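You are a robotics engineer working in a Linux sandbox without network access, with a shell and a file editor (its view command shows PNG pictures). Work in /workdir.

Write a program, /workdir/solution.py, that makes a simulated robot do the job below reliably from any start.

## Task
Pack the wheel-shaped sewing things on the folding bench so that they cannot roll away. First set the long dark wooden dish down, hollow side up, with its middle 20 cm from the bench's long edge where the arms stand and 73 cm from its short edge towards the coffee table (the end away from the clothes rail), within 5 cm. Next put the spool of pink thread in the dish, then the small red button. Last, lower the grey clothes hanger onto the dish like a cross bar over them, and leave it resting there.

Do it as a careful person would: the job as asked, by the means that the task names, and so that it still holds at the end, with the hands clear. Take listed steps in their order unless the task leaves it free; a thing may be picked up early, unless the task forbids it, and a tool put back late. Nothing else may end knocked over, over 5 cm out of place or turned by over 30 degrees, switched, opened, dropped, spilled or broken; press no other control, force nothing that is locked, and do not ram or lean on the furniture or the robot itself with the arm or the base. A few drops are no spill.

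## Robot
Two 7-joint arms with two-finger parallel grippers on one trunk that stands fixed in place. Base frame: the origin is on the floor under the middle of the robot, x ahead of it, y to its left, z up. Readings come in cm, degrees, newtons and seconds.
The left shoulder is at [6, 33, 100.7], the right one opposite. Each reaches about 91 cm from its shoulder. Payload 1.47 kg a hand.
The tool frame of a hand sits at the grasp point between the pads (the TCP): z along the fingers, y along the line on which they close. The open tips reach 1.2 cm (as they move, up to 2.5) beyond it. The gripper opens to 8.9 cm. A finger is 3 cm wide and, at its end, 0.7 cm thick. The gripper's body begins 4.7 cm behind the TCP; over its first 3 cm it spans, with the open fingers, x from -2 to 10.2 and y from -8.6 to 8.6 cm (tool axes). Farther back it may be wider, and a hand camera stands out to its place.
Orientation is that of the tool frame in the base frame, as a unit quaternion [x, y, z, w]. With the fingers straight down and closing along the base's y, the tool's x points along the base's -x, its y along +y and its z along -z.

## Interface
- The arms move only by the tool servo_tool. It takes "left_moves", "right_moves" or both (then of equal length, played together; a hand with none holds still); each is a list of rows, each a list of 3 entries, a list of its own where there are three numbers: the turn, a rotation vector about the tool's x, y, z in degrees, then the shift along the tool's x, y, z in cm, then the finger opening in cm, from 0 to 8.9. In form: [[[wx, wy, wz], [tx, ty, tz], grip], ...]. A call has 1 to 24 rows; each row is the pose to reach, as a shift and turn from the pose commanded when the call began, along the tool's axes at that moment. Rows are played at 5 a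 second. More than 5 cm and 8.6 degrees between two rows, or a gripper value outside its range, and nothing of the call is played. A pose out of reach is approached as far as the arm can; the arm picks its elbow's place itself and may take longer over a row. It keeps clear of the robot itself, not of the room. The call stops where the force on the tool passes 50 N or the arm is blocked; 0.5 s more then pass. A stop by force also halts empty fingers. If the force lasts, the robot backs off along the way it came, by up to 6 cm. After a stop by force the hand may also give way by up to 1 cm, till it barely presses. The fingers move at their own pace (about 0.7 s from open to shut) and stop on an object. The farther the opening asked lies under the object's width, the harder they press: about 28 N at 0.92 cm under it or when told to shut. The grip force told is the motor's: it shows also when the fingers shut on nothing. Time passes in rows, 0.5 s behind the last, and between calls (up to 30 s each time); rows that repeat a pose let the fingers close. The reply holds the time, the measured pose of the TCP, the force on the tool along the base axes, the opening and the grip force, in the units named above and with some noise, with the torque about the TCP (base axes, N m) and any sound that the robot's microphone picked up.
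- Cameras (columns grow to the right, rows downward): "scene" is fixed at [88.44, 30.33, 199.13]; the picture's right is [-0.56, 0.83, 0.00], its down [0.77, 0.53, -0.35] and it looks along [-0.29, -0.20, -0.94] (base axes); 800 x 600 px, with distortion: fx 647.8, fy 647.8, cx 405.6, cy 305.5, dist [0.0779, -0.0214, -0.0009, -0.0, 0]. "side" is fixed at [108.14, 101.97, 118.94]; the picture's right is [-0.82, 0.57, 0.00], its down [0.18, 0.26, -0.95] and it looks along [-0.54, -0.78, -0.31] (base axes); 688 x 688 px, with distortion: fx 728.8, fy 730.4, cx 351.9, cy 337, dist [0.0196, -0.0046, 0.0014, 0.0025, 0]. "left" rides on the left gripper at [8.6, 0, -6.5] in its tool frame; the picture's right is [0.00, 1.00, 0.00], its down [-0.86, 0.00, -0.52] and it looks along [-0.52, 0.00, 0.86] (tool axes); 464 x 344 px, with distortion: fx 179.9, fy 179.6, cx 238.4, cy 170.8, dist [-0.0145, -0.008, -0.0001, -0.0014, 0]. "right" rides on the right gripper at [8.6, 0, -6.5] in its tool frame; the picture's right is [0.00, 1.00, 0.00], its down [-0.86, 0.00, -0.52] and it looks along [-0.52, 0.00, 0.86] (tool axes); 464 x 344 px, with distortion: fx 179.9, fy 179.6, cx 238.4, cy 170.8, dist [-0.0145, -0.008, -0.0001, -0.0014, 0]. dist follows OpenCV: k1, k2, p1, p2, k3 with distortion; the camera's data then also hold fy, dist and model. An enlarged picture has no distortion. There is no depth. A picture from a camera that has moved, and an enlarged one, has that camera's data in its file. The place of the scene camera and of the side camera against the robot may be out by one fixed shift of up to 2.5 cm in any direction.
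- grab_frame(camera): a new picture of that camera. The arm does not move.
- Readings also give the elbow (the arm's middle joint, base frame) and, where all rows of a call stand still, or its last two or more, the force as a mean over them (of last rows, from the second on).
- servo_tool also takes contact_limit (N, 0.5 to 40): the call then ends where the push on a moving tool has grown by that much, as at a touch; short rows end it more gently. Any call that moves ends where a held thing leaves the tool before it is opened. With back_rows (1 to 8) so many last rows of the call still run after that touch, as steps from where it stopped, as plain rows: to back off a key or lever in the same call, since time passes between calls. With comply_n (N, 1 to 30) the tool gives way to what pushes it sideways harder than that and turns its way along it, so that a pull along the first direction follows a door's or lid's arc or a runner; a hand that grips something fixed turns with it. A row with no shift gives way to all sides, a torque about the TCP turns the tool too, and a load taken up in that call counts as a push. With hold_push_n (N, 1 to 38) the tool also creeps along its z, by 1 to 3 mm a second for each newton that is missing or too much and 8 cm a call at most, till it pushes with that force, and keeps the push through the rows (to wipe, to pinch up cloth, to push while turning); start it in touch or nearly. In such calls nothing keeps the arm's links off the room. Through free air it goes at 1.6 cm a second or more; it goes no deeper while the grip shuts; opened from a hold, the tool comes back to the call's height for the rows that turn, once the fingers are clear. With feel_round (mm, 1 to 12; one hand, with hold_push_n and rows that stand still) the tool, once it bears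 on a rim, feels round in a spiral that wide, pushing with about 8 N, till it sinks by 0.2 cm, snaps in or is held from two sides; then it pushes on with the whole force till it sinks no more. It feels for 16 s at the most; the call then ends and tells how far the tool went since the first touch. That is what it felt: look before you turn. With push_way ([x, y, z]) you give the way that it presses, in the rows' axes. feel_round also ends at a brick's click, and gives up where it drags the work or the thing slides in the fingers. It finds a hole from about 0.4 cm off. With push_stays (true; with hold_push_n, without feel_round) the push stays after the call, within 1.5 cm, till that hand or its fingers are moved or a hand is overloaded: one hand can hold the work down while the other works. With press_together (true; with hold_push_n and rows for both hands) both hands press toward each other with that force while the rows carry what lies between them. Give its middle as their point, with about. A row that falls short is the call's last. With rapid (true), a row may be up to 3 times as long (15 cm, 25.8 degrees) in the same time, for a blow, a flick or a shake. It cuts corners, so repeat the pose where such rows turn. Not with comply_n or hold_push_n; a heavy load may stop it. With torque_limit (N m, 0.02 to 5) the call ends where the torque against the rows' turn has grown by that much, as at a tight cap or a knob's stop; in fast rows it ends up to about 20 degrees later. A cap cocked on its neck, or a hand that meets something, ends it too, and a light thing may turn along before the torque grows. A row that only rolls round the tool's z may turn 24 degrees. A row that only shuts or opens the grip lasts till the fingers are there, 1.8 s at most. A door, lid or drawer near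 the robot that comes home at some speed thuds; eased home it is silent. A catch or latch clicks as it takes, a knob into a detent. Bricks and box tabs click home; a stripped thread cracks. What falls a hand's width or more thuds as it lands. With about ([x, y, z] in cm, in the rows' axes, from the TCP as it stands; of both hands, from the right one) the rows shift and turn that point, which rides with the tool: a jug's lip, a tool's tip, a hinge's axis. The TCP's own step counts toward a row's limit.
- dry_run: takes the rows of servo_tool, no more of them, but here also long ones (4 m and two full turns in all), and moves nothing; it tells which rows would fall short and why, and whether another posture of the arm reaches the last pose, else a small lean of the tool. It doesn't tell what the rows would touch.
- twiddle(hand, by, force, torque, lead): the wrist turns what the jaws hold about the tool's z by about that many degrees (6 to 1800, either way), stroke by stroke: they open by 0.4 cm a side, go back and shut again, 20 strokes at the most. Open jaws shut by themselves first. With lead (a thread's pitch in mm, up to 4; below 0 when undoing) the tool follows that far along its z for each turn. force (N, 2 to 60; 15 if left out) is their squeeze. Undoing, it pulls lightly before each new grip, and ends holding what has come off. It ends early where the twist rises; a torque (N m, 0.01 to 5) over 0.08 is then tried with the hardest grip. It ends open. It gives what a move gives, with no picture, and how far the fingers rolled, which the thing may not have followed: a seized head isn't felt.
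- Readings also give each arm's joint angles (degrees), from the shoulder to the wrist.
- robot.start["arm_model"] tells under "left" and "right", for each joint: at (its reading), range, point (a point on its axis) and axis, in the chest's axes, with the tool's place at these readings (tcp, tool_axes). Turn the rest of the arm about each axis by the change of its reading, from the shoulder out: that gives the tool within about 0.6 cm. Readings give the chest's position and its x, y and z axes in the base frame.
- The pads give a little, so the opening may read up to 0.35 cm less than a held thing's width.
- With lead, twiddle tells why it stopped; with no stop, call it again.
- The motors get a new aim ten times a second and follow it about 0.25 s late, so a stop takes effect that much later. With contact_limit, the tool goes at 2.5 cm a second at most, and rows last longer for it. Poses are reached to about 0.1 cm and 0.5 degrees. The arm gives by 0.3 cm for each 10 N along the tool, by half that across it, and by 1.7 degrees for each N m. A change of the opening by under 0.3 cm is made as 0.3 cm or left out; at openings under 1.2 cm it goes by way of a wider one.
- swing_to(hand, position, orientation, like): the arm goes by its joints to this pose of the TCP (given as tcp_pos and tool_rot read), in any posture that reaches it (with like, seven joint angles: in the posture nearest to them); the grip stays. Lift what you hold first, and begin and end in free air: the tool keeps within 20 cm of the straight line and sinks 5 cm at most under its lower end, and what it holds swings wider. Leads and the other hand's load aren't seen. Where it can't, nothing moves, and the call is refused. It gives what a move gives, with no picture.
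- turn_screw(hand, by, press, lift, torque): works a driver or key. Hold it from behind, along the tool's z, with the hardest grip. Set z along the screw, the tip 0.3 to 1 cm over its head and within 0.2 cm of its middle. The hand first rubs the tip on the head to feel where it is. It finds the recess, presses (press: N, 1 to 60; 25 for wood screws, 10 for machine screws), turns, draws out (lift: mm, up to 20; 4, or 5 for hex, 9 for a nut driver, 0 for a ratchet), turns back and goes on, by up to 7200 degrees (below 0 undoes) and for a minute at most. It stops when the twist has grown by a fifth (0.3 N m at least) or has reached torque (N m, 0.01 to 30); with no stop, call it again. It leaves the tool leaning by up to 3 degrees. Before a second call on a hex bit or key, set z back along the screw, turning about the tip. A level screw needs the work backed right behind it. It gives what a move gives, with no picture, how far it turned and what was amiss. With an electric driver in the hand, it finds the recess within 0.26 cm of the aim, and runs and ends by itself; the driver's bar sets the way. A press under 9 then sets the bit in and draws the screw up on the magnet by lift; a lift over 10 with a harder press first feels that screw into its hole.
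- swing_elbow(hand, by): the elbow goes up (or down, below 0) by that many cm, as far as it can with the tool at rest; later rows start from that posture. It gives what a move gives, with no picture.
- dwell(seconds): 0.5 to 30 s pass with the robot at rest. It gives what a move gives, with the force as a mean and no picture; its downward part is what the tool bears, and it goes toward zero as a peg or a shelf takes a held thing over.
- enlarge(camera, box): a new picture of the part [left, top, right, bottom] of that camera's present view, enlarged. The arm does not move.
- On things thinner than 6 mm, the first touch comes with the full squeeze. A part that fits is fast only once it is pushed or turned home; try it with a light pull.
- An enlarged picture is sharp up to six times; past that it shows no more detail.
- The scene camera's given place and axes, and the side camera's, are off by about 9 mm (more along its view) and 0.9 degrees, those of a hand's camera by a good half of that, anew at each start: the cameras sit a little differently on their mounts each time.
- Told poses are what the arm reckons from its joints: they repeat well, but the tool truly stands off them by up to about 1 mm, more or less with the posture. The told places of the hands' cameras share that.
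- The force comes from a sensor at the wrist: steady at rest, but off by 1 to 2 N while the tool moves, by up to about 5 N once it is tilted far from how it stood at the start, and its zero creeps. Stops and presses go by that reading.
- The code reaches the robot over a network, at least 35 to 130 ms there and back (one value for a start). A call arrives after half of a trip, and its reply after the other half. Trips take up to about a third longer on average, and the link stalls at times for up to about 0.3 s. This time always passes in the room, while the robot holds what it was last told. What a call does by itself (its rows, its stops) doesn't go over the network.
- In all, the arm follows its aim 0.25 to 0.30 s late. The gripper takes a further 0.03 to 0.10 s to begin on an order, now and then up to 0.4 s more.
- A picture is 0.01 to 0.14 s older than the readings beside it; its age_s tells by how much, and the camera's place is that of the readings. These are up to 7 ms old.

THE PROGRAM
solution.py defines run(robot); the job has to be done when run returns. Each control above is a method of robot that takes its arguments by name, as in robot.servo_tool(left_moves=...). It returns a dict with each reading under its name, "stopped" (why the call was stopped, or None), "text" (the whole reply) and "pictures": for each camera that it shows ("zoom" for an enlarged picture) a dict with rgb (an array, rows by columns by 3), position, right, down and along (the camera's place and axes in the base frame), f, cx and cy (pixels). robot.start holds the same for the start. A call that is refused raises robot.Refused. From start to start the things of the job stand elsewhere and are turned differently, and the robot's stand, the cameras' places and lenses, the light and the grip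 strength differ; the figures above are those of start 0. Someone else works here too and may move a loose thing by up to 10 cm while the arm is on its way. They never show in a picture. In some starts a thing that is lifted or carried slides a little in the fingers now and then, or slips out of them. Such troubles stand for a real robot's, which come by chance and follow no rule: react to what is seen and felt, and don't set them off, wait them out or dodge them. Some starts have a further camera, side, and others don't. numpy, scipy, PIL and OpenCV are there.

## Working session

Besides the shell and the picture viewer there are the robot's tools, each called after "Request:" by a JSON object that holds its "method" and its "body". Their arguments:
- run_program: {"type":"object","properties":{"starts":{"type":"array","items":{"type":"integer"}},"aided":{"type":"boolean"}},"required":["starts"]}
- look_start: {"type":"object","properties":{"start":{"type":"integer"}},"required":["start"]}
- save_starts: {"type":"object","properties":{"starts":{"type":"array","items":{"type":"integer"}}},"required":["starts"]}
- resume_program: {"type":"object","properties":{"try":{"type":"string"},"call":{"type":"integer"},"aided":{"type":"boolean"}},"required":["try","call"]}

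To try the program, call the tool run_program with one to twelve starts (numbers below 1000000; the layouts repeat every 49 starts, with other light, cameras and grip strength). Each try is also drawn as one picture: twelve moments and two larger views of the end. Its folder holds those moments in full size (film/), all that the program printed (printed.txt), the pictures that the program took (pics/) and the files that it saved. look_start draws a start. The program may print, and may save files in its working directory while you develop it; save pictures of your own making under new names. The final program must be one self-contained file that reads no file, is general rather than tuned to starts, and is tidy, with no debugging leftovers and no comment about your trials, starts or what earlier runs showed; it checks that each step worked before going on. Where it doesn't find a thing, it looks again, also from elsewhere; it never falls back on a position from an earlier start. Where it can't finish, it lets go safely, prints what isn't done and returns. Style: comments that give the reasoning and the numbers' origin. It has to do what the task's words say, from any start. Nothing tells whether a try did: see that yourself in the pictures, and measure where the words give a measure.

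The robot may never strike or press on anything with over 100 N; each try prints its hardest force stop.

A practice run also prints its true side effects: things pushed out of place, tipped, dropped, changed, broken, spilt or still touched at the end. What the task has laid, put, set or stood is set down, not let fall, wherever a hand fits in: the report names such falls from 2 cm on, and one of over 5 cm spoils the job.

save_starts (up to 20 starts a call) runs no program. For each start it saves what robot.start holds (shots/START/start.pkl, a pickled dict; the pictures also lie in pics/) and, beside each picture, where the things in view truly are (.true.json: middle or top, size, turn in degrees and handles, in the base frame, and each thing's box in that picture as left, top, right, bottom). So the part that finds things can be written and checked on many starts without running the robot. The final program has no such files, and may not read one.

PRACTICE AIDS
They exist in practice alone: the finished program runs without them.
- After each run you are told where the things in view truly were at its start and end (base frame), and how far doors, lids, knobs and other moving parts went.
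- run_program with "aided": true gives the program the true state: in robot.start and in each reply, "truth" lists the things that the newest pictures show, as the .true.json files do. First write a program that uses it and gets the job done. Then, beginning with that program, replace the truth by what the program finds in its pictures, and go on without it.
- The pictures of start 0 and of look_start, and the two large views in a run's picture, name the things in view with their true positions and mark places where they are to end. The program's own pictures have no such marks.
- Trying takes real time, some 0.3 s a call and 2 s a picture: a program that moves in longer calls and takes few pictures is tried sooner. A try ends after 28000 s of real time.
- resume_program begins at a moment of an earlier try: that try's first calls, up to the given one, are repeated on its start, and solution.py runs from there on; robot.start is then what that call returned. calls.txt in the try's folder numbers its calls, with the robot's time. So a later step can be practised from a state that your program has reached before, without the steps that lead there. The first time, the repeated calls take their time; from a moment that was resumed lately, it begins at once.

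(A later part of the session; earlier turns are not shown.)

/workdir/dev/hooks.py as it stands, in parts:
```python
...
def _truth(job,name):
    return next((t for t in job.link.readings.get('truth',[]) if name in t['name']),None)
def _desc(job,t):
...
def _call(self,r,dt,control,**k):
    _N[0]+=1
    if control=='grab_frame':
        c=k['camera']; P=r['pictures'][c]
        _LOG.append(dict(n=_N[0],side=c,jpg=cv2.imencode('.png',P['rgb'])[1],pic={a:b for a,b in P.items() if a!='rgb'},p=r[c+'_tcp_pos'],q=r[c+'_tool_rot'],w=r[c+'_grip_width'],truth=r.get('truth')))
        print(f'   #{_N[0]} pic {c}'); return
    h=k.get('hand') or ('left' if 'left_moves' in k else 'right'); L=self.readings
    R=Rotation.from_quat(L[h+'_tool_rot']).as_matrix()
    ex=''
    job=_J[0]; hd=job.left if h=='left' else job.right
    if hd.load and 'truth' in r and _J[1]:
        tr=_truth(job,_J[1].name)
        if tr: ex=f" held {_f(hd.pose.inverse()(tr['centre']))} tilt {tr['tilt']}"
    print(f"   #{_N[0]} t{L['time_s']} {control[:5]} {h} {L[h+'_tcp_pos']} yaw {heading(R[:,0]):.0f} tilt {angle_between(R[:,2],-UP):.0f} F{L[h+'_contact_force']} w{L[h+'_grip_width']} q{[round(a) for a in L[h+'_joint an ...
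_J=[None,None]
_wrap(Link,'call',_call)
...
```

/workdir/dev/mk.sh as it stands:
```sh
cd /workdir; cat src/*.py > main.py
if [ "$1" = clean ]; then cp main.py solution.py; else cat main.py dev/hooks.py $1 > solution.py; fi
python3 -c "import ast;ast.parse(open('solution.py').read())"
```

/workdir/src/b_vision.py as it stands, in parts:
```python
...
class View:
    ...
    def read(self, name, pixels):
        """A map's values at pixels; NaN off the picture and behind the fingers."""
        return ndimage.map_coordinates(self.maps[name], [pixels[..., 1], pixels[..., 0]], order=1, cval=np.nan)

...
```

```bash
cd /workdir && cat src/b_vision.py
```

```text
# ------------------------------------------------------------------ seeing

class View:
    """A hand camera's picture, with the hand's pose and the maps drawn from its colours."""

    def __init__(self, picture, tool, width):
        self.rgb, self.tool, self.width = picture["rgb"].astype(np.float32), tool, width
        axes = np.c_[picture["right"], picture["down"], picture["along"]]
        self.told = self.camera = Pose(picture["position"], Rotation.from_matrix(axes).as_matrix())
        self.focal = np.array([picture["f"], picture.get("fy", picture["f"])])
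        self.centre = np.array([picture["cx"], picture["cy"]])
        self.distortion = np.array(picture.get("dist", np.zeros(5)), float)
        self.maps = {}

    def develop(self, mount, wood):
        """Correct the camera's pose by `mount` and sort the colours against that of the wood.

        Divided by the bench's colour, the wood is (1, 1, 1) under any light or colour cast.
        Red over green is then about 3 for the button, 1.6 for the thread and under 1 for
        anything white or grey; blue over green is 1.1 for the button and 1.4 for the thread.
        The dish is a quarter as bright as the wood, a shadow on the wood half as bright.
        """
        self.camera = self.tool @ mount @ self.tool.inverse() @ self.told
        r, g, b = cv2.split(cv2.GaussianBlur(self.rgb, (0, 0), 0.7) / np.float32(wood))
        # The added constants keep the grain of dark places from counting as colour.
        rosy, bluish = (r - g) / (r + g + 0.3), (b - g) / (b + g + 0.15)
        red = ramp(rosy - np.maximum(bluish, 0), 0.12, 0.24)
        self.maps = {
            "light": r,
            "dark": ramp(r, 0.55, 0.35),
            "grey": b - r,
            "wood": ramp(abs(bluish), 0.09, 0.05) * ramp(abs(rosy), 0.09, 0.05) * ramp(r, 0.35, 0.45),
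            "red": red,
            "pink": ramp(rosy, 0.07, 0.13) * ramp(bluish, 0.04, 0.1) * ramp(r, 0.25, 0.35) * (1 - red),
            "white": ramp(rosy, 0.05, 0.0) * ramp(bluish, 0.05, 0.1) * ramp(g, 0.4, 0.55),
        }
        hidden = np.zeros(r.shape, np.uint8)
        for box in hand_boxes(self.width)[:4]:
            for side in (1, -1):
                pixels = self.project(self.tool(corners(box) * [1, side, 1]), limit=np.inf)
                cv2.fillConvexPoly(hidden, cv2.convexHull(np.int32(pixels)), 1)
        hidden = cv2.dilate(hidden, np.ones((5, 5), np.uint8)) > 0
        for values in self.maps.values():
            values[hidden] = np.nan
        return self

    def project(self, points, limit=3.5):
        """Pixels of points; far off the picture where the lens model no longer holds."""
        local = self.camera.inverse()(points)
        x, y = (local[..., i] / np.maximum(local[..., 2], 0.5) for i in (0, 1))
        rr = x * x + y * y
        k1, k2, p1, p2, k3 = self.distortion
        capped = np.minimum(rr, 3.5)
        radial = 1 + capped * (k1 + capped * (k2 + capped * k3))
        pixels = np.stack([x * radial + 2 * p1 * x * y + p2 * (rr + 2 * x * x),
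                           y * radial + 2 * p2 * x * y + p1 * (rr + 2 * y * y)], -1)
        return np.where((rr < limit)[..., None], pixels * self.focal + self.centre, -1e3)

    def hit(self, pixel, height):
        """Where the ray through a pixel comes down to a height."""
        matrix = np.r_[np.c_[np.diag(self.focal), self.centre], [UP]]
        ray = self.camera.R @ np.r_[cv2.undistortPoints(np.array([[pixel]], float), matrix, self.distortion).ravel(), 1]
        return self.camera.p + ray * (height - self.camera.p[2]) / min(ray[2], -0.01)

    def scale(self, points):
        """Pixels to the cm at these points."""
        return self.focal[0] / np.maximum(self.camera.inverse()(points)[..., 2], 1)

    def read(self, name, pixels):
        """A map's values at pixels; NaN off the picture and behind the fingers."""
        return ndimage.map_coordinates(self.maps[name], [pixels[..., 1], pixels[..., 0]], order=1, cval=np.nan)

    def normals(self, pose, shape):
        """Pixels of an outline, and the way from its dark to its light side at each."""
        pixels = self.project(pose(shape.points))
        along = self.project(pose(shape.points + 0.05 * shape.tangents)) - pixels + 1e-9
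        return pixels, unit(np.c_[along[:, 1], -along[:, 0]])

    def seek(self, pose, shape, reach, rod):
        """Look up to `reach` cm to both sides of an outline for the edge or rod it stands for.

        Gives the pixels found, their normals, which points are in sight and which were found.
        """
        pixels, normals = self.normals(pose, shape)
        scale = self.scale(pose(shape.points))[:, None]
        steps = np.linspace(-1, 1, 41)
        offsets = steps * np.maximum(reach * scale, 1.5)

        def profile(name, aside):
            return self.read(name, pixels[:, None] + (offsets + aside)[..., None] * normals[:, None])

        if rod:
            wide = ROD_RADIUS * scale
            middle = (profile("grey", -0.5 * wide) + profile("grey", 0.5 * wide)) / 2
            response = middle - np.maximum(profile("grey", -1.5 * wide - 1.5), profile("grey", 1.5 * wide + 1.5))
        else:
            inner = profile("light", -1.2)
            response = (profile("light", 1.2) - inner) * ramp(inner, 0.75, 0.5)
        in_sight = ~np.isnan(response[:, len(steps) // 2])
        response = np.nan_to_num(response) * (1 - 0.25 * steps ** 2)  # of two alike, take the nearer
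        best, each = response.argmax(1), np.arange(len(pixels))
        found = in_sight & (response[each, best] > 0.06) & (abs(steps[best]) < 1)
        return pixels + offsets[each, best, None] * normals, normals, in_sight, found


def snap(views, pose, shape, freedom, reaches, rod=False):
    """Pull an outline onto the pictures; gives its pose and the share of it that was met.

    `freedom` is how far each of three shifts and three turns may be expected to be off.
    """
    freedom, x = np.array(freedom, float), np.zeros(6)
    for reach in reaches:
        sought = [view.seek(pose.nudged(x * freedom), shape, reach, rod) for view in views]

        def misses(x):
            points = pose.nudged(x * freedom)(shape.points)
            return np.concatenate([((view.project(points) - pixels) * normals).sum(1)[found] / view.scale(points)[found]
                                   for view, (pixels, normals, _, found) in zip(views, sought)])

        x = least_squares(lambda x: np.r_[misses(x) / (0.25 * reach), 0.5 * x], x, loss="cauchy", max_nfev=25).x
    in_sight = sum(entry[2].sum() for entry in sought)
    return pose.nudged(x * freedom), (abs(misses(x)) < 0.6 * reaches[-1]).sum() / max(in_sight, 30)


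def wood_colour(views):
    """The bench is the warmest large patch in sight: far more red than blue."""
    pixels = np.concatenate([view.rgb[::3, ::3].reshape(-1, 3) for view in views])
    warmth = pixels[:, 0] - pixels[:, 2]
    return np.median(pixels[warmth > 0.75 * np.percentile(warmth, 92)], axis=0)


def camera_mount(views, wood):
    """How the camera sits off its told place, from where the open fingers show in its pictures.

    Only the fingers stay dark in every picture. They fix the camera's shift and its roll;
    what is left of its pitch and yaw matters little for things that are near the fingers.
    """
    first = views[0]
    brightest = np.max([cv2.GaussianBlur(view.rgb[..., 0], (0, 0), 0.7) for view in views], axis=0) / wood[0]
    first.camera, first.maps = first.tool.inverse() @ first.told, {"light": brightest}
    normals = first.normals(Pose(), FINGERS)[1]
    grid = np.arange(-2.1, 2.11, 0.15)  # some four times the mount's stated error
    shifts = np.stack(np.meshgrid(grid, grid, grid), -1).reshape(-1, 3)
    pixels = first.project(FINGERS.points + shifts[:, None])
    outer, inner = (np.log(np.clip(first.read("light", pixels + 2.5 * way * normals), 0.1, 0.7)) for way in (1, -1))
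    shift = shifts[np.nan_to_num(outer - inner).mean(1).argmax()]
    # In the camera's own axes the roll is the turn about z.
    camera = first.camera
    first.camera = Pose()
    fingers, met = snap([first], camera.inverse() @ Pose(shift), FINGERS, (0.5, 0.5, 0.5, 0, 0, 1), (0.25, 0.15, 0.1))
    if met < 0.4:
        raise DeadEnd("a hand camera does not show its own fingers")
    return (camera @ fingers).inverse()


class Chart:
    """A grid over the ground that the arms can reach, for maps as seen from straight above."""

    CELL = 0.5

    def __init__(self, cell=CELL):
        self.cell = cell
        self.xy = np.stack(np.meshgrid(np.arange(30, 105, cell), np.arange(-95, 95, cell), indexing="ij"), -1)

    def layers(self, views, name, height):
        points = np.dstack([self.xy, np.full(self.xy.shape[:2], height)])
        return np.array([view.read(name, view.project(points)) for view in views], np.float32)

    def merged(self, views, name, height):
        layers = self.layers(views, name, height)
        return np.nansum(layers, 0) / np.maximum(np.isfinite(layers).sum(0, dtype=np.float32), 1)

    def value(self, values, point):
        return ndimage.map_coordinates(values, (point[:2, None] - self.xy[0, 0, :, None]) / self.cell, order=1)[0]

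    def sweep(self, stencils, yaws, allowed):
        """The place and yaw at which the stencils (map, points, weights) add up highest."""
        best, half = (-np.inf, None, None), round(25 / self.cell)
        for yaw in yaws:
            total = 0
            for values, points, weights in stencils:
                kernel = np.zeros((2 * half + 1,) * 2, np.float32)
                cells = np.rint(level((0, 0, 0), yaw)(points)[:, :2] / self.cell).astype(int) + half
                np.add.at(kernel, tuple(cells.T), weights)
                total = total + cv2.filter2D(values, -1, kernel, borderType=cv2.BORDER_CONSTANT)
            cell = np.unravel_index(np.where(allowed, total, -np.inf).argmax(), total.shape)
            if total[cell] > best[0]:
                best = (total[cell], self.xy[cell], yaw)
        return best[1:]


CHART = Chart()


def bench_height(views):
    """The height at which the pictures, laid onto a level plane, agree best with each other."""
    chart = Chart(1.0)

    def agreement(height):
        layers = chart.layers(views, "wood", height)
        detail = layers - ndimage.uniform_filter(np.nan_to_num(layers), (1, 7, 7))
        whole = ndimage.minimum_filter(np.isfinite(layers), (1, 7, 7))
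        detail = np.where(whole, detail, 0).reshape(len(views), -1)
        products = detail @ detail.T
        return (products.sum() - products.trace()) / (products.trace() + 1e-6)

    rough = max(np.arange(55, 98, 1.5), key=agreement)  # from a low table to the arms' shoulders
    return max(rough + np.arange(-1.5, 1.6, 0.25), key=agreement)


class Bench:
    """The bench top: a frame at the corner that the task measures from, and its bare wood.

    The arms stand at the long edge, which has the clothes rail to their left; so the short
    edge toward the coffee table is the one to their right.
    """

    def __init__(self, views, height):
        self.height = height
        labels, count = ndimage.label(ndimage.binary_closing(CHART.merged(views, "wood", height) > 0.4, iterations=3))
        if not count:
            raise Setback("the bench is not in sight")
        top = labels == 1 + np.bincount(labels.ravel())[1:].argmax()
        xs, ys = CHART.xy[:, 0, 0], CHART.xy[0, :, 1]
        columns = np.flatnonzero(top.sum(0) * CHART.cell > 10)
        near, y = xs[top[:, columns].argmax(0)] - CHART.cell / 2, ys[columns]
        line = least_squares(lambda k: k[0] + k[1] * y - near, [np.median(near), 0], loss="cauchy", f_scale=0.4)
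        edge = level((line.x[0], 0, height), -np.degrees(np.arctan(line.x[1])))
        rows = np.flatnonzero((xs > np.median(near) + 3) & (xs < np.median(near) + 25))
        ends = edge.inverse()(np.c_[xs[rows], ys[top[rows].argmax(1)] - CHART.cell / 2, 0 * rows])[:, 1]
        if np.median(abs(line.fun)) > 0.6 or np.median(abs(ends - np.median(ends))) > 0.8 or min(ends) < ys[2]:
            raise Setback("the bench's edges are not plain to see")
        self.frame = edge @ Pose(np.median(ends) * Y)
        self.on_top = self.margin(np.dstack([CHART.xy, 0 * top])) > 0
        self.note_bare_wood(views)

    def margin(self, points):
        """How far points lie inside the two edges."""
        return self.frame.inverse()(points)[..., :2].min(-1)

    def note_bare_wood(self, views):
        # A spot is bare if any camera sees wood there: the others may see glare or be blocked.
        bare = np.nan_to_num(CHART.layers(views, "wood", self.height)).max(0) > 0.4
        self.room = ndimage.distance_transform_edt(ndimage.median_filter(bare, 3) & self.on_top) * CHART.cell


def sweep_for_dish(views, bench):
    """A dark boat shape with lighter ground round it; its rim lies at several heights."""
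    outward = np.cross(UP, DISH_RIM.tangents)
    stencils = []
    for low, high in ((0, 5), (5, 7.5), (7.5, 10)):
        band = (DISH_RIM.points[:, 2] > low) & (DISH_RIM.points[:, 2] <= high)
        rim, out = DISH_RIM.points[band], 1.5 * outward[band]
        dark = CHART.merged(views, "dark", bench.height + rim[:, 2].mean())
        stencils.append((dark, np.r_[rim - out, rim + out], np.repeat([1.0, -0.7], len(rim))))
    xy, yaw = CHART.sweep(stencils, range(0, 180, 3), bench.on_top)
    return level(np.r_[xy, bench.height], yaw)


def sweep_for_hanger(views, bench, height):
    """Thin grey lines in the hanger's shape."""
    rods = cv2.morphologyEx(CHART.merged(views, "grey", height), cv2.MORPH_TOPHAT, np.ones((5, 5), np.uint8))
    rods = cv2.GaussianBlur(np.minimum(rods, 0.15), (0, 0), 1.2)
    xy, yaw = CHART.sweep([(rods, HANGER_RODS.points - HANGER_MIDDLE, 1.0)], range(0, 360, 3), bench.on_top)
    return level(np.r_[xy, height], yaw) @ Pose(-HANGER_MIDDLE)


class Patch:
    """A small square of a view round a spot, in which a drawn thing is held against the picture."""

    SIZE, SPAN = 72, 10.0  # pixels, and the cm they cover: over twice the spool's length

    def __init__(self, view, point, colour):
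        self.view, self.zoom = view, self.SIZE / self.SPAN / view.scale(point)
        self.origin = view.project(point) - self.SIZE / 2 / self.zoom
        pixels = self.origin + np.dstack(np.meshgrid(*[np.arange(self.SIZE)] * 2)) / self.zoom
        coloured, white = view.read(colour, pixels), view.read("white", pixels)
        self.in_sight = np.isfinite(coloured)
        self.coloured, self.white = np.nan_to_num(coloured), np.nan_to_num(white)

    def match(self, pose, discs):
        """Near 1 where the discs, drawn from far to near, cover just their own colours."""
        canvas = np.zeros((self.SIZE, self.SIZE, 3), np.uint8)
        eye = pose.inverse()(self.view.camera.p)[2]
        for radius, low, high, white in sorted(discs, key=lambda disc: -abs(disc[1] + disc[2] - 2 * eye)):
            rims = pose(np.r_[radius * CIRCLE + low * UP, radius * CIRCLE + high * UP])
            pixels = np.clip((self.view.project(rims) - self.origin) * self.zoom, -500, 500)
            cv2.fillConvexPoly(canvas, cv2.convexHull(np.int32(16 * pixels)),
                               (0, 255, 0) if white else (255, 0, 0), cv2.LINE_AA, 4)
        coloured, white = (canvas[..., i] / 255 * self.in_sight for i in (0, 1))
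        met = (coloured * self.coloured + white * self.white).sum()
        unexplained = (self.coloured * (1 - coloured)).sum()
        return met / max(coloured.sum() + white.sum() + unexplained, 0.6 * canvas.sum() / 255, 1)


def blobs(view, colour):
    """The middles of the three largest patches of a colour, as pixels."""
    _, _, stats, centres = cv2.connectedComponentsWithStats(np.uint8(view.maps[colour] > 0.5))
    areas = stats[1:, cv2.CC_STAT_AREA]
    return [centres[1 + i] for i in np.argsort(-areas)[:3] if areas[i] >= 4]


def climb(score, steps):
    """The arguments near zero at which a score is highest, and that score."""
    simplex = np.r_[[np.zeros(len(steps))], np.eye(len(steps))]
    result = minimize(lambda x: -score(x * steps), simplex[0], method="Nelder-Mead",
                      options={"initial_simplex": simplex, "xatol": 0.04, "fatol": 0.003, "maxfev": 120})
    return result.x * steps, -result.fun
```

```bash
cd /workdir && cat src/c_things.py src/d_hand.py
```

```text
# ------------------------------------------------------------------ the things

# A way to hold a thing: the tool's pose in the thing's frame, what speaks against it, the
# thing's width between the pads, and the opening with which to come and to let go.
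Grip = namedtuple("Grip", "tool cost width opening")


def grip_from_above(point, yaw, tilt, width, opening, cost, toward_corner=0.0):
    """The fingertips' lowest corner level with `point`, their end's middle right over it.

    A tilted finger reaches lowest at one corner; `toward_corner` brings the point nearer that.
    """
    axes = pointing_down(yaw, tilt)
    over = axes @ [-np.sign(tilt) * toward_corner, 0, tip_reach(width)]
    lowest = axes @ [-np.sign(tilt) * FINGER_HALF_WIDTH, 0, tip_reach(width)]
    return Grip(Pose(point - np.r_[over[:2], lowest[2]], axes), cost, width, opening)


class Thing:
    """Something to be moved: where it was last seen, its shape and the ways to hold it."""

    name, cloud = "", None
    pose, on_dish = None, False
    flat = False  # so thin that the fingertips have to feel for what it lies on
    lift = 1.0    # the least height at which it is carried

    def points(self, pose=None):
        return (pose or self.pose)(self.cloud)

    def twins(self, pose):
        """The poses in which it looks just as in this one."""
        return [pose]

    def way_back(self, tool):
        """From the grip to where the hand waits and looks: clear over a standing spool."""
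        return 6.0 * UP


class Dish(Thing):
    name, cloud, lift = "dish", dish_cloud(), 3.5
    SAG = 13.0  # held by its rim at a 60 degree tilt, it hangs by about this much

    def twins(self, pose):
        return [pose, pose @ level((0, 0, 0), 180)]

    def grips(self):
        """A pinch on the middle of the rim, for the dish is wider than the fingers open.

        The wall rises at only 25 degrees, so the fingers come in nearly level. At 60 degrees
        from the vertical the knuckles are just clear of the bench; more upright grips are
        for when the wrist would come too near the shoulder.
        """
        grips = []
        for tilt, inset, height, cost in ((60, 5.6, 3.8, 0), (52, 5.4, 3.9, 15), (44, 5.2, 4.0, 30)):
            z = turn(tilt * X) @ -UP
            for way in (1, -1):
                axes = np.c_[way * X, np.cross(z, way * X), z]
                # The camera goes on the side away from the spool and the button, if it can.
                grips.append(Grip(Pose((0, -inset, height), axes), cost + 8 * (way > 0), 0.85, 2.7))
        return grips

    def way_back(self, tool):
        return -5.0 * tool.R[:, 2]

    def refine(self, views, guess, reaches=(2.0, 1.0, 0.5)):
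        return snap(views, guess, DISH_RIM, (2, 2, 0, 0, 0, 6), reaches)

    def find(self, views, bench, dish):
        pose, met = self.refine(views, sweep_for_dish(views, bench))
        if met > 0.55:
            self.pose = pose
        return met > 0.55

    def look_closer(self, views, bench, dish):
        pose, met = self.refine(views, self.pose)
        if met > 0.6:
            self.pose = pose
        return met > 0.6 or self.find(views, bench, dish)

    def covers(self, point, margin=0.0):
        x, y, _ = self.pose.inverse()(point)
        return abs(x) < DISH_HALF_LENGTH - margin and abs(y) < dish_half_width(x) - margin

    def floor(self, point):
        return self.pose.p[2] + dish_inside(*self.pose.inverse()(point)[:2])


class Hanger(Thing):
    name, flat, lift = "hanger", True, 3.0
    cloud = np.r_[HANGER_RODS.points + ROD_RADIUS * UP, HANGER_RODS.points - ROD_RADIUS * UP]

    def grips(self):
        """Across the straight bar: in its middle, or far enough out to stay off the dish's rim."""
        return [grip_from_above(np.array([x, 0, -ROD_RADIUS]), yaw, tilt, 0.7, 2.6, 0.8 * abs(x) + 1.2 * abs(tilt))
                for x in (0, 2, -2, 9, -9, 12, -12) for yaw in (0, 180) for tilt in range(-20, 21, 5)]

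    def refine(self, views, guess, free, reaches=(2.0, 1.2, 0.7, 0.5)):
        freedom = (2, 2, 2, 10, 10, 6) if free else (2, 2, 0, 0, 0, 6)
        pose, met = snap(views, guess @ Pose(HANGER_MIDDLE), Outline(HANGER_RODS.points - HANGER_MIDDLE, HANGER_RODS.tangents),
                         freedom, reaches, rod=True)
        return pose @ Pose(-HANGER_MIDDLE), met

    def find(self, views, bench, dish):
        """Flat on the bench if that explains the pictures, else raised or aslant."""
        pose, met = self.refine(views, sweep_for_hanger(views, bench, bench.height + ROD_RADIUS), free=False)
        self.flat = True
        if met < 0.7:
            for height in (2.7, 5.2):  # leaning on the dish, lying on it
                raised, better = self.refine(views, sweep_for_hanger(views, bench, bench.height + height), free=True)
                if better > met + 0.1 * self.flat and raised(HANGER_MIDDLE)[2] > bench.height + 1:
                    pose, met, self.flat = raised, better, False
        if met > 0.45:
            self.pose, self.on_dish = pose, not self.flat and dish.covers(pose(HANGER_MIDDLE), -6)
        return met > 0.45

    def look_closer(self, views, bench, dish):
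        pose, met = self.refine(views, self.pose, free=not self.flat and len(views) > 1, reaches=(1.2, 0.7, 0.5))
        if met > 0.55:
            self.pose = pose
        return met > 0.55


class Wheel(Thing):
    """Spool or button: told by its colour, and placed by drawing it over the pictures."""

    colour, discs, can_lie = "", [], False
    lying = False

    @property
    def cloud(self):
        return np.concatenate([radius * CIRCLE[::2] + z * UP for radius, low, high, _ in self.discs
                               for z in np.linspace(low, high, 2 + int(high - low))])

    def resting(self, point, ground, lying, yaw=0.0):
        """Its pose over a point, on a ground of that height."""
        radius, _, top, _ = self.discs[-1]
        axes = turn(yaw * UP) @ turn(90 * lying * Y)
        return Pose(np.r_[point[:2], ground + (radius if lying else top)], axes)

    def twins(self, pose):
        yaws = (0, 180) if self.lying else range(0, 360, 15)
        return [pose.nudged(np.r_[0, 0, 0, yaw * UP]) for yaw in yaws]

    def find(self, views, bench, dish, enough=0.4):
        """Try each patch of its colour: on the bench or in the dish, standing or lying."""
        best, tried = (enough, None, None, None), []
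        for view in views:
            for pixel in blobs(view, self.colour):
                for on_dish in (False, True):
                    point = view.hit(pixel, bench.height + self.discs[-1][2] + 2.5 * on_dish)
                    if bench.margin(point) < -1 or (on_dish and not dish.covers(point, -1)):
                        continue
                    if not any(was == on_dish and np.linalg.norm(point - at) < 1.5 for at, was in tried):
                        tried.append((point, on_dish))
                        ground = dish.floor if on_dish else lambda _: bench.height
                        for score, pose, lying in self.fits(views, point, ground):
                            if score > best[0] and (not on_dish or dish.covers(pose.p)):
                                best = (score, pose, lying, on_dish)
        if best[1]:
            self.score, self.pose, self.lying, self.on_dish = best
        return best[1] is not None

    def fits(self, views, point, ground):
        patches = [Patch(view, point, self.colour) for view in views]
        for lying, yaw in [(False, 0)] + [(True, yaw) for yaw in (0, 45, 90, 135) if self.can_lie]:
            def posed(x):
                at = point + np.r_[x[:2], 0]
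                return self.resting(at, ground(at), lying, yaw + x[2:].sum())

            x, score = climb(lambda x: sum(patch.match(posed(x), self.discs) for patch in patches),
                             np.array([0.6, 0.6, 20.0][:2 + lying]))
            yield score, posed(x), lying

    def look_closer(self, views, bench, dish):
        """One picture cannot tell heights apart, so the thing is taken to be on the same ground."""
        ground = dish.floor if self.on_dish else lambda _: bench.height
        points = [views[-1].hit(pixel, self.pose.p[2]) for pixel in blobs(views[-1], self.colour)]
        fits = [fit for point in points if np.linalg.norm(point - self.pose.p) < 15
                for fit in self.fits(views[-1:], point, ground)]
        score, pose, lying = max(fits, key=lambda fit: fit[0], default=(0, None, None))
        if score > 0.5:
            self.score, self.pose, self.lying = score, pose, lying
        return score > 0.5


class Spool(Wheel):
    name, colour, discs, can_lie = "spool", "pink", SPOOL_DISCS, True

    def grips(self):
        """Low on its sides when it stands; by its two ends, or across, when it lies."""
        tilts = range(-35, 36, 5)
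        if not self.lying:
            return [grip_from_above(-1.35 * UP, 0, tilt, 2.8, 4.6, 0.5 * abs(tilt)) for tilt in tilts]
        upright = Pose(R=turn(-90 * Y))
        grips = [grip_from_above(-0.9 * UP, yaw, tilt, width, width + 1.8, cost + 0.5 * abs(tilt))
                 for yaw, width, cost in ((90, 4.3, 0), (0, 2.6, 8)) for tilt in tilts]
        return [grip._replace(tool=upright @ grip.tool) for grip in grips]


class Button(Wheel):
    name, colour, discs, flat, lift = "button", "red", BUTTON_DISCS, True, 0.8

    def grips(self):
        """By its edge. A tilted fingertip meets less of that edge, so tilt weighs heavily."""
        return [grip_from_above(-0.2 * UP, 0, tilt, 2.2, 3.7, 3.0 * abs(tilt), min(0.9, 0.05 * abs(tilt)))
                for tilt in range(-30, 31, 5)]


# ------------------------------------------------------------------ the arms

class Link:
    """The robot's controls, with the newest readings kept."""

    def __init__(self, robot):
        self.robot, self.readings = robot, robot.start

    def call(self, control, **arguments):
        try:
            reply = getattr(self.robot, control)(**arguments)
        except self.robot.Refused as refusal:
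            raise Setback(f"{control} was refused: {refusal}") from refusal
        if "left_tcp_pos" in reply:
            self.readings = reply
        return reply


class Hand:
    """One arm with its gripper and camera."""

    def __init__(self, link, side):
        self.link, self.side, self.sign = link, side, 1 if side == "left" else -1
        self.opening, self.load = FULL_OPEN, None
        self.mount = self.wood = None
        start = link.readings
        model = start["arm_model"][side]
        _, shoulder, _, elbow, wrist, _, _ = np.array(model["point"])
        self.shoulder = np.array(start["chest position"]) + shoulder @ np.array(start["chest axes"])
        self.arm_length = np.linalg.norm(elbow - shoulder) + np.linalg.norm(wrist - elbow)
        to_tcp = np.array(model["tool_axes"]) @ (model["tcp"] - wrist)
        self.wrist_behind, self.wrist_aside = to_tcp[2], np.hypot(*to_tcp[:2])
        self.first_view = View(start["pictures"][side], self.pose, self.width)

    def reading(self, name):
        return self.link.readings[f"{self.side}_{name}"]

    @property
    def pose(self):
        return Pose(self.reading("tcp_pos"), Rotation.from_quat(self.reading("tool_rot")).as_matrix())

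    @property
    def width(self):
        return self.reading("grip_width")

    def look(self):
        view = View(self.link.call("grab_frame", camera=self.side)["pictures"][self.side], self.pose, self.width)
        return view.develop(self.mount, self.wood) if self.mount else view

    def posture(self, tool):
        """With the elbow up: how far the wrist is from the shoulder, and the last joint's roll."""
        x, z = tool.R[:, 0], tool.R[:, 2]
        flange = tool.p - self.wrist_behind * z - self.shoulder
        outward = unit(flange * [1, 1, 0]) + 0.7 * UP
        outward = unit(outward - (outward @ z) * z)
        roll = np.degrees(np.arctan2(np.cross(x, outward) @ z, x @ outward))
        return np.linalg.norm(flange - self.wrist_aside * outward), roll

    def strain(self, tool):
        """Nothing for an easy pose, more near the arm's limits, infinite beyond them."""
        stretch, roll = self.posture(tool)
        slack = min(self.arm_length - stretch, stretch - 19)  # folded tighter, the arm meets itself
        # The last joint turns to 175 degrees; the rest is kept for the elbow's own swing.
        if slack < 1 or abs(roll) > 130:
            return np.inf
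        return 4 * max(0, 3 - slack) + 0.06 * abs(roll)

    def within_reach(self, tool):
        """The same pose, or one nearer to or farther from the shoulder that the arm has room for."""
        outward = unit((tool.p - self.shoulder) * [1, 1, 0])
        for _ in range(30):
            stretch = self.posture(tool)[0]
            if 25 < stretch < self.arm_length - 2.5:
                break
            tool = tool.shifted(outward if stretch < 40 else -outward)
        return tool

    def swing(self, tool):
        """Go there by the joints, into the elbow-up posture that keeps them off their limits."""
        distance, angle = self.pose.apart(tool)
        if distance < 0.5 and angle < 2:
            return
        azimuth = heading(tool.p - self.wrist_behind * tool.R[:, 2] - self.shoulder)
        like = [-self.sign * azimuth, 30, 0, 100, 0, 60 - 1.7 * angle_between(tool.R[:, 2], -UP),
                self.sign * self.posture(tool)[1]]
        self.link.call("swing_to", hand=self.side, position=tool.p.tolist(),
                       orientation=Rotation.from_matrix(tool.R).as_quat().tolist(), like=[float(a) for a in like])
        self.check_arrival(tool)

    def check_arrival(self, tool):
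        distance, angle = self.pose.apart(tool)
        if self.load and self.width < self.load.width - 0.4:
            raise Setback("the thing has left the fingers")
        if distance > 1.0 or angle > 4:
            raise Setback(f"the {self.side} hand did not get there ({self.link.readings['stopped'] or 'fell short'})")

    def play(self, poses, **options):
        """Run through poses; gives why the run was stopped, if it was."""
        for first in range(0, len(poses), 24):
            steps = [self.pose.inverse() @ pose for pose in poses[first:first + 24]]
            rows = [[rotation_vector(step.R).tolist(), step.p.tolist(), self.opening] for step in steps]
            stopped = self.link.call("servo_tool", **{f"{self.side}_moves": rows}, **options)["stopped"]
            if stopped:
                return stopped
            self.check_arrival(poses[first:first + 24][-1])
        return None

    def follow(self, waypoints, pace=3.0):
        """Go through waypoints at up to `pace` cm, or twice as many degrees, a row; start and stop softly."""
        waypoints = [self.pose] + waypoints
        lengths = [max(distance, angle / 2, 1e-6)
                   for distance, angle in map(Pose.apart, waypoints, waypoints[1:])]
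        passed = np.r_[0, np.cumsum(lengths)]
        rows = int(passed[-1] / pace) + 4
        speeds = np.minimum(np.minimum(np.arange(1, rows + 1), np.arange(rows, 0, -1)), 4)
        legs = np.interp(np.cumsum(speeds) / speeds.sum() * passed[-1], passed, np.arange(len(waypoints)))
        whole = np.minimum(legs.astype(int), len(lengths) - 1)
        self.play([waypoints[i].toward(waypoints[i + 1], leg - i) for i, leg in zip(whole, legs)])
        self.check_arrival(waypoints[-1])

    def feel(self, tool, force=2.0, pace=0.3):
        """Go there slowly and stop at a touch; gives the way that was left."""
        here = self.pose
        rows = int(here.apart(tool)[0] / pace) + 1
        self.play([here.toward(tool, (i + 1) / rows) for i in range(rows)], contact_limit=force)
        return self.pose.apart(tool)[0]

    def fingers(self, opening):
        self.opening = float(np.clip(opening, 0, FULL_OPEN))
        self.link.call("servo_tool", **{f"{self.side}_moves": [[[0, 0, 0], [0, 0, 0], self.opening]] * 2})
```

```bash
cd /workdir && cat src/e_job.py
```

```text
# ------------------------------------------------------------------ the job

# One move: the hand, its grip, and the thing's pose where it is taken and where it is left.
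Plan = namedtuple("Plan", "cost hand grip source target")

# Places along the dish, from its middle toward its left end. The spool stands on the
# flattest spot and the button a finger's room from it; the hanger's bar lies beyond the
# button, so that its 13 cm triangle spans both and its weight bears between bar and hook.
SPOOL_AT, BUTTON_AT, BAR_AT = 0.0, -5.2, -8.5

# The TCP's height over the bench for swings: the dish's 9.3 cm, the fingertips' 2.5 cm,
# the 5 cm that a swing may sink, and a margin.
SWING_HEIGHT = 20.0


class Job:
    def __init__(self, robot):
        self.link = Link(robot)
        self.left, self.right = self.hands = Hand(self.link, "left"), Hand(self.link, "right")
        self.dish, self.spool, self.button, self.hanger = self.things = Dish(), Spool(), Button(), Hanger()
        self.bench = None
        self.failed = []  # tool poses at which a grip came to nothing

    # ---- looking

    def lookout(self, hand, y, x=60.0, z=120.0, tilt=22.0):
        """A camera place over the bench. At this tilt the fingers hide only the floor before it."""
        axes = pointing_down(0, tilt)
        camera = (hand.first_view.tool.inverse() @ hand.first_view.told).p
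        return hand.within_reach(Pose(np.array([x, y, z]) - axes @ camera, axes))

    def home(self, hand):
        """Wide open before its own shoulder, out of the other arm's way."""
        if hand.width < FULL_OPEN - 0.2:
            hand.fingers(FULL_OPEN)
        hand.swing(self.lookout(hand, hand.shoulder[1] + 5 * hand.sign))

    def look_from(self, hand, *place):
        hand.swing(self.lookout(hand, *place))
        view = hand.look()
        self.home(hand)
        return view

    def overview(self):
        """Three pictures from above: from each side and from the middle."""
        for hand in self.hands:
            self.home(hand)
        return [self.left.look(), self.right.look(), self.look_from(self.right, 0.0)]

    def other_views(self):
        """More pairs of pictures: from farther out, from low before the bench, from the ends."""
        for place in ((12.0, 72.0, 112.0, 15.0), (15.0, 42.0, 106.0, 55.0), (58.0, 55.0, 115.0, 25.0)):
            yield [self.look_from(hand, hand.sign * place[0], *place[1:]) for hand in self.hands]

    def survey(self):
        """Set up the cameras, then measure the bench by eye and its height by touch."""
        views = self.overview()
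        for hand, own in ((self.left, views[:1]), (self.right, views[1:])):
            own = own + [hand.first_view]
            hand.wood = wood_colour(own)
            hand.mount = camera_mount(own, hand.wood)
            for view in own:
                view.develop(hand.mount, hand.wood)
        height = bench_height(views + [hand.first_view for hand in self.hands])
        self.bench = Bench(views, height)
        self.find_all(views)
        self.bench = Bench(views, self.touch_bench())
        self.goal = self.bench.frame @ level((FROM_LONG_EDGE, FROM_SHORT_EDGE, 0), 90)

    def touch_bench(self):
        obstacles = np.concatenate([thing.points() for thing in self.things])
        boxes = hand_boxes(3.0)
        for point in self.bare_spots(np.array([self.bench.frame.p[0] + 10, -10, 0])):
            for hand in self.hands:
                tool = Pose(point + tip_reach(3.0) * UP, pointing_down(heading(point - hand.shoulder), 0))
                if hand.strain(tool) < 5 and min(hand_gap(tool.shifted(z * UP), boxes, obstacles) for z in (0, 5)) > 4:
                    hand.swing(self.aloft(hand, tool))
                    hand.opening = 3.0
                    hand.follow([tool.shifted(5 * UP)])
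                    hand.feel(tool.shifted(-4 * UP), force=3.0)
                    height = hand.pose.p[2] - tip_reach(hand.width)
                    self.withdraw(hand, 6 * UP)
                    if abs(height - self.bench.height) > 2.5:
                        raise Setback("touch and pictures disagree on the bench's height")
                    return height
        raise Setback("there is no bare spot to touch the bench")

    def find_all(self, views=None):
        views, more = views or self.overview(), self.other_views()
        for thing in self.things:
            while not thing.find(views, self.bench, self.dish):
                added = next(more, None)
                if not added:
                    raise DeadEnd(f"the {thing.name} is nowhere to be seen")
                views = views + added
        self.bench.note_bare_wood(views)

    def bare_spots(self, near):
        """Bare places with room for the fingers, the nearest first; those by an edge come later."""
        points = np.dstack([CHART.xy, np.full(self.bench.room.shape, self.bench.height)])[::4, ::4]
        points = points[self.bench.room[::4, ::4] > 4.0]
        cost = np.linalg.norm((points - near)[:, :2], axis=1) + 2 * np.maximum(0, 9 - self.bench.margin(points))
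        return points[np.argsort(cost)]

    # ---- planning

    def aloft(self, hand, tool):
        return hand.within_reach(Pose(np.r_[tool.p[:2], max(tool.p[2], self.bench.height + SWING_HEIGHT)], tool.R))

    def surroundings(self, thing, on_dish=False, poses=None):
        """The other things' points: those to keep off altogether, and those it rests on.

        `poses` puts some of them where they are going to be, or leaves them out with None.
        """
        poses = {other: other.pose for other in self.things if other is not thing} | (poses or {})
        clouds = {other: other.points(pose) for other, pose in poses.items() if pose}
        under = clouds.pop(self.dish) if on_dish else np.empty((0, 3))
        return np.concatenate([np.empty((0, 3)), *clouds.values()]), under

    def pose_cost(self, hand, thing, grip, pose, surroundings):
        """What speaks against holding the thing at a pose, coming from above; infinite if it can't be."""
        tool = pose @ grip.tool
        waiting = tool.shifted(thing.way_back(tool))
        cost = max(hand.strain(tool), hand.strain(waiting))
        if cost == np.inf:
            return cost
        boxes = hand_boxes(grip.opening)
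        if tool(corners(boxes[-1]))[:, 2].min() < self.bench.height + 2.5:  # the camera, over cloth
            return np.inf
        loose, under = (points[np.linalg.norm(points - tool.p, axis=1) < 20] for points in surroundings)
        aloft = self.aloft(hand, waiting)
        path = [tool, tool.shifted((waiting.p - tool.p) / 2), waiting, waiting.shifted((aloft.p - waiting.p) / 3)]
        gap = min(min(hand_gap(at, boxes, loose) for at in path), hand_gap(tool, boxes[2:], under))
        if gap < 0.7:
            return np.inf
        tried = sum(np.all(np.less(tool.apart(failed), (2, 25))) for failed in self.failed)
        return cost + 10 * max(0, 2.5 - gap) + 25 * tried

    def plan(self, thing, targets, on_dish, source=None, poses=None, hands=None, poses_after=None):
        """The easiest way to take a thing and leave it in one of the target poses, or None."""
        at_source = self.surroundings(thing, thing.on_dish and not source, poses)
        at_target = self.surroundings(thing, on_dish, poses_after or poses)
        best = Plan(np.inf, None, None, None, None)
        for grip in sorted(thing.grips(), key=lambda grip: grip.cost):
            for hand in hands or self.hands:
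                if grip.cost >= best.cost:
                    break
                takes = [(self.pose_cost(hand, thing, grip, pose, at_source), pose)
                         for pose in thing.twins(source or thing.pose)]
                cost, taken = min(takes, key=lambda entry: entry[0])
                for extra, target in targets if cost < np.inf else []:
                    # Past 150 degrees the short way round may lead through the last joint's stop.
                    angle = taken.apart(target)[1]
                    total = grip.cost + cost + extra + 0.05 * angle
                    if angle < 150 and total < best.cost:
                        total += self.pose_cost(hand, thing, grip, target, at_target)
                        if total < best.cost:
                            best = Plan(total, hand, grip, taken, target)
        return best if best.hand else None

    def places_in_dish(self, thing, dish):
        """Poses for a thing in or on the dish, each with what speaks against it."""
        dish = min(self.dish.twins(dish), key=lambda twin: -twin.R[1, 0])  # x toward the left
        if thing is self.hanger:
            # Crosswise, its bar on both rims and its hook on the rising floor, which leaves it level.
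            way = np.sign(dish.inverse()(self.spool.pose.p)[0] - dish.inverse()(self.button.pose.p)[0]) or 1
            middle = np.clip(dish.inverse()(self.spool.pose.p)[0] - way * SPOOL_AT, -2.5, 2.5)
            bar = middle + way * BAR_AT
            return [(0, dish @ level((bar, 0, dish_inside(bar, 7.0) + ROD_RADIUS), -90 * way))]
        along = SPOOL_AT
        if thing is self.button:
            spool = dish.inverse()(self.spool.pose.p)[0] if self.spool.on_dish else SPOOL_AT
            along = spool + BUTTON_AT * (1 if spool > -2 else -1) * (1.15 if self.spool.lying else 1)
        rest = dish @ thing.resting(along * X, dish_inside(along, 1.0), thing.lying)
        places = [(0, twin) for twin in thing.twins(rest)]
        if thing is self.button:
            # It may be put down aslant, a little higher, where the arm needs that to reach.
            places += [(0.7 * tilt, twin.shifted(0.015 * tilt * UP) @ Pose(R=turn(-tilt * Y)))
                       for tilt in (10, 20, 30) for _, twin in places]
        return places

    def dish_plan(self, goal, poses=None):
        return self.plan(self.dish, [(0, twin) for twin in self.dish.twins(goal)], False, poses=poses)

    def packing_plan(self, thing, source=None, poses=None):
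        """From the bench into the dish, with the dish where it is or where `poses` has it."""
        dish = (poses or {}).get(self.dish, self.dish.pose)
        return self.plan(thing, self.places_in_dish(thing, dish), True, source, poses)

    def in_the_way(self, thing, pose):
        """Whether a thing at this pose hinders the dish's move, or would be hard to get at afterwards."""
        other = self.button if thing is self.spool else self.spool
        if cKDTree(self.dish.points(self.goal)[:, :2]).query(pose.p[:2])[0] < 4.0:
            return True
        if self.dish_misses() > 0:
            free, hindered = (self.dish_plan(self.goal, {other: None, thing: at}) for at in (None, pose))
            if free and (not hindered or hindered.cost > free.cost + 10):
                return True
        packing = self.packing_plan(thing, pose, {self.dish: self.goal, other: None})
        return not packing or packing.cost > 50

    def parking_plan(self, thing):
        """To the nearest bare spot that is out of the way, and from which it is easy to pack."""
        if not self.plan(thing, [(0, twin) for twin in thing.twins(thing.pose)], thing.on_dish):
            return None
        others = cKDTree(self.surroundings(thing)[0][:, :2])
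        for point in self.bare_spots(thing.pose.p)[:400]:
            pose = thing.resting(point, self.bench.height, thing.lying, heading(self.bench.frame.R[:, 1]))
            if others.query(point[:2])[0] > 4.5 and not self.in_the_way(thing, pose):
                plan = self.plan(thing, [(0, twin) for twin in thing.twins(pose)], False)
                if plan:
                    return plan
        return None

    def route(self, thing, grip, start, end):
        """Waypoints that keep hand and load low, but 1.5 cm and more over all that is in between."""
        obstacles = self.surroundings(thing)[0]
        tree, boxes, load = cKDTree(obstacles), hand_boxes(grip.width), grip.tool.inverse()(thing.cloud)
        distance, angle = start.apart(end)
        count = int(max(distance / 1.5, angle / 4)) + 2
        tools = [start.toward(end, share) for share in np.linspace(0, 1, count)]
        margin = 1.5 if isinstance(thing, Wheel) else 2.2  # long things sag at their ends

        def blocked(tool):
            return hand_gap(tool, boxes, obstacles) < 1.2 or tree.query(tool(load))[0].min() < margin

        lifts = np.array([next((lift + 0.5 for lift in np.arange(14, thing.lift, -0.5) if blocked(tool.shifted(lift * UP))),
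                               thing.lift) for tool in tools])
        steps_apart = np.maximum(abs(np.arange(count) - np.arange(count)[:, None]) - 1, 0)
        lifts = (lifts - steps_apart).max(1)  # rise ahead of time, by 1 cm a step
        return [tool.shifted(lift * UP) for tool, lift in zip(tools, lifts)]

    # ---- moving things

    def withdraw(self, hand, by):
        hand.follow([hand.pose.shifted(by)], pace=1.5)
        hand.follow([self.aloft(hand, hand.pose)])

    def transfer(self, thing, plan, on_dish):
        plan = self.approach(thing, plan, on_dish)
        self.take(thing, plan)
        self.put(thing, plan, on_dish)

    def approach(self, thing, plan, on_dish):
        """Go to wait before the thing, looking on the way until it lies where the plan has it."""
        hand = plan.hand
        self.home(self.right if hand is self.left else self.left)
        if thing is self.dish:
            hand.swing(self.lookout(hand, thing.pose.p[1], thing.pose.p[0] - 1, self.bench.height + 33, 25))
            plan = self.check(thing, plan, on_dish)[0]
        tool = plan.source @ plan.grip.tool
        hand.swing(self.aloft(hand, tool.shifted(thing.way_back(tool))))
        hand.opening = plan.grip.opening
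        for near in (False, True, True, True):
            tool = plan.source @ plan.grip.tool
            waiting = tool.shifted(thing.way_back(tool))
            if near:
                if hand.pose.apart(waiting)[0] > 2:
                    hand.follow([self.aloft(hand, hand.pose), self.aloft(hand, waiting)])
                hand.follow([waiting], pace=2.0)
            elif thing is self.dish:
                continue  # tilted and high up, the camera looks past the dish
            plan, moved = self.check(thing, plan, on_dish)
            if near and moved < 0.8:
                return plan
        raise Setback(f"the {thing.name} does not keep still")

    def check(self, thing, plan, on_dish):
        """Look at the thing with the hand that is to take it; gives the plan for where it is now, and the shift."""
        before, lying = thing.pose, getattr(thing, "lying", None)
        if not thing.look_closer([plan.hand.look()], self.bench, self.dish):
            raise Setback(f"the {thing.name} is no longer where it was")
        if isinstance(thing, Wheel) and not thing.lying:
            source = Pose(thing.pose.p, plan.source.R)
        else:
            source = min(thing.twins(thing.pose), key=lambda twin: twin.apart(plan.source)[1])
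        moved, angle = (source @ plan.grip.tool).apart(plan.source @ plan.grip.tool)
        if moved > 2 or angle > 12 or lying != getattr(thing, "lying", None):
            raise Setback(f"the {thing.name} has been moved")
        return plan._replace(source=source), moved

    def take(self, thing, plan):
        hand, grip = plan.hand, plan.grip
        tool = plan.source @ grip.tool
        hand.follow([tool.shifted(thing.way_back(tool))], pace=1.0)
        try:
            if thing.flat:
                if hand.feel(tool.shifted(-0.6 * UP), force=2.5) > 1.6:
                    raise Setback(f"the fingers met something over the {thing.name}")
                hand.follow([hand.pose.shifted(0.05 * UP)])
            elif hand.feel(tool) > 0.8:
                raise Setback(f"the fingers met something beside the {thing.name}")
            hand.fingers(grip.width - 1.0)  # 0.92 cm under its width gives the full squeeze
            if not -0.4 < hand.width - grip.width < 0.6:
                raise Setback(f"the fingers did not close on the {thing.name}")
        except Setback:
            self.failed.append(tool)
            hand.fingers(grip.opening)
            self.withdraw(hand, thing.way_back(tool))
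            raise
        hand.load = grip._replace(tool=plan.source.inverse() @ hand.pose, width=min(hand.width, grip.width))

    def put(self, thing, plan, on_dish):
        hand, target = plan.hand, plan.target
        grip = plan.grip if thing is self.dish else hand.load
        route = self.route(thing, grip, hand.pose, target @ grip.tool)
        if thing is self.dish:
            # Tipping the hand back by as much as the dish hangs carries it level.
            sag = Dish.SAG + 60 - angle_between(grip.tool.R[:, 2], -UP)
            route = [tool @ Pose(R=turn(grip.tool.R.T @ (sag * X))) for tool in route]
        hand.follow(route[:1], pace=1.0)
        hand.follow(route[1:], pace=2.0)
        if on_dish:
            target, grip = self.aim(thing, hand, target, grip)
        tool = target @ grip.tool
        above = Pose(np.r_[tool.p[:2], max(hand.pose.p[2], tool.p[2] + thing.lift)], tool.R)
        hand.follow([above], pace=1.0)
        if thing is self.dish:
            left = hand.feel(tool, force=12.0)  # enough to rock it down onto both ends of its skids
        else:
            left = hand.feel(tool.shifted(-0.8 * UP), force=1.5, pace=0.2) - 0.8
        if left > 1.5:
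            raise Setback(f"the {thing.name} met something on the way down")
        hand.load = None
        hand.fingers(grip.opening - 0.5 * thing.flat)
        self.withdraw(hand, thing.way_back(hand.pose))

    def aim(self, thing, hand, target, grip):
        """Over the dish, see where exactly it is and how the load sits in the fingers."""
        views = [hand.look(), (self.right if hand is self.left else self.left).look()]
        dish, met = self.dish.refine(views, self.dish.pose)
        if met < 0.4:
            raise Setback("the dish is no longer where it was")
        target = dish @ self.dish.pose.inverse() @ target
        self.dish.pose = dish
        if thing is self.hanger:
            held, met = thing.refine(views, hand.pose @ grip.tool.inverse(), free=True)
            if met > 0.45:
                grip = grip._replace(tool=held.inverse() @ hand.pose)
        return target, grip

    def let_go(self):
        """Set down whatever is still held, right below, and raise both hands."""
        for hand in self.hands:
            if hand.load and hand.width > hand.load.width - 0.4:
                opening, hand.load = hand.load.opening, None
                hand.feel(Pose(np.r_[hand.pose.p[:2], self.bench.height + 2], hand.pose.R), force=6.0)
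                hand.fingers(opening)
                self.withdraw(hand, -5 * hand.pose.R[:, 2])
            hand.load = None
            if self.bench and hand.pose.p[2] < self.bench.height + SWING_HEIGHT - 1:
                tilted = angle_between(hand.pose.R[:, 2], -UP) > 40
                self.withdraw(hand, -3 * hand.pose.R[:, 2] if tilted else 3 * UP)

    # ---- deciding

    def dish_misses(self):
        """By how much the dish is too far off; while it is empty, well within the tolerance is asked."""
        packed = self.spool.on_dish or self.hanger.on_dish
        return np.linalg.norm((self.dish.pose.p - self.goal.p)[:2]) - (TOLERANCE - 0.8 if packed else TOLERANCE / 2)

    def hanger_rests(self):
        """Across the dish, about level, clear of the bench, with spool and button under its span."""
        pose = self.hanger.pose
        under = pose.inverse()([self.spool.pose.p, self.button.pose.p])
        return (self.hanger.on_dish and self.dish.covers(pose(HANGER_MIDDLE), 2)
                and abs(pose.R[:, 0] @ self.dish.pose.R[:, 0]) < 0.5
                and self.hanger.points()[:, 2].min() > self.bench.height + 1.5
                and np.all((under[:, 1] > -1) & (under[:, 1] < 15)))

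    def open_steps(self):
        done = {"set the dish at its place": self.dish_misses() <= 0,
                "put the spool in the dish": self.spool.on_dish,
                "put the button in the dish": self.button.on_dish,
                "lay the hanger across the dish": self.hanger_rests()}
        return [step for step, is_done in done.items() if not is_done]

    def next_move(self):
        """The thing to move next, how, and whether it goes onto the dish."""
        if self.dish_misses() > 0:
            for thing in (self.spool, self.button):
                if not thing.on_dish and self.in_the_way(thing, thing.pose):
                    plan = self.parking_plan(thing)
                    if plan:
                        return thing, plan, False
            return self.dish, self.dish_plan(self.goal), False
        for thing in (self.spool, self.button):
            if not thing.on_dish:
                plan = self.packing_plan(thing)
                return (thing, plan, True) if plan else (thing, self.parking_plan(thing), False)
        return self.hanger, self.packing_plan(self.hanger), True

    def work(self):
        self.survey()
        for _ in range(20):
            self.find_all()
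            if not self.open_steps():
                return
            thing, plan, on_dish = self.next_move()
            if not plan:
                raise DeadEnd(f"there is no way to move the {thing.name}")
            try:
                self.transfer(thing, plan, on_dish)
            except Setback as setback:
                print(f"Looking again: {setback}.")
                self.let_go()


def run(robot):
    job = Job(robot)
    try:
        job.work()
        print("Done.")
    except (DeadEnd, Setback) as reason:
        job.let_go()
        print("Not done:", reason)
```

```bash
cd /workdir && python3 - <<'E'
s=open('dev/hooks.py').read()
s=s.replace("p=r[c+'_tcp_pos'],q=r[c+'_tool_rot'],w=r[c+'_grip_width'],truth=r.get('truth')))","p=self.readings[c+'_tcp_pos'],q=self.readings[c+'_tool_rot'],w=self.readings[c+'_grip_width'],truth=r.get('truth')))\n        if 'truth' in r: _J[2]=r['truth']")
s=s.replace("_J=[None,None]","_J=[None,None,[]]")
s=s.replace("return next((t for t in job.link.readings.get('truth',[]) if name in t['name']),None)","return next((t for t in _J[2] if name in t['name']),None)")
s=s.replace("    h=k.get('hand') or","    if 'truth' in r: _J[2]=r['truth']\n    h=k.get('hand') or")
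open('dev/hooks.py','w').write(s)
E
sh dev/mk.sh; python3 -c "
import json;d=json.load(open('shots/0/pics/000_left.true.json'));print(json.dumps(d)[:2500])"; ls shots/0 shots/0/pics
```

```text
{"time_s": 0.0, "things": [{"name": "wooden dish", "centre": [65.6, 50.9, 80.6], "size": [43.0, 12.4, 9.3], "yaw": -90.0, "tilt": 0, "foot_top_z": [76.0, 85.3], "box": [169, 179, 339, 220]}, {"name": "front of the bench", "top": [65.0, 0.0, 76.0], "size": [20.0, 20.0], "yaw": -90.0}, {"name": "thread spool", "centre": [69.3, 10.6, 78.1], "size": [2.8, 2.8, 4.3], "yaw": 26.0, "tilt": 0, "foot_top_z": [76.0, 80.3], "box": [113, 195, 130, 211]}, {"name": "button", "centre": [63.0, 8.0, 76.2], "size": [2.2, 2.1, 0.4], "yaw": 135.0, "tilt": 0, "foot_top_z": [76.0, 76.4], "box": [106, 180, 113, 186]}, {"name": "clothes hanger", "centre": [59.2, -40.0, 76.4], "size": [43.0, 0.7, 22.2], "yaw": -90.0, "tilt": 90, "foot_top_z": [76.0, 76.7], "box": [-37, 161, 39, 202]}]}
shots/0:
pics
start.pkl

shots/0/pics:
000_left.json
000_left.png
000_left.true.json
000_right.json
000_right.png
000_right.true.json
000_scene.json
000_scene.png
000_scene.true.json
000_side.json
000_side.png
000_side.true.json
```

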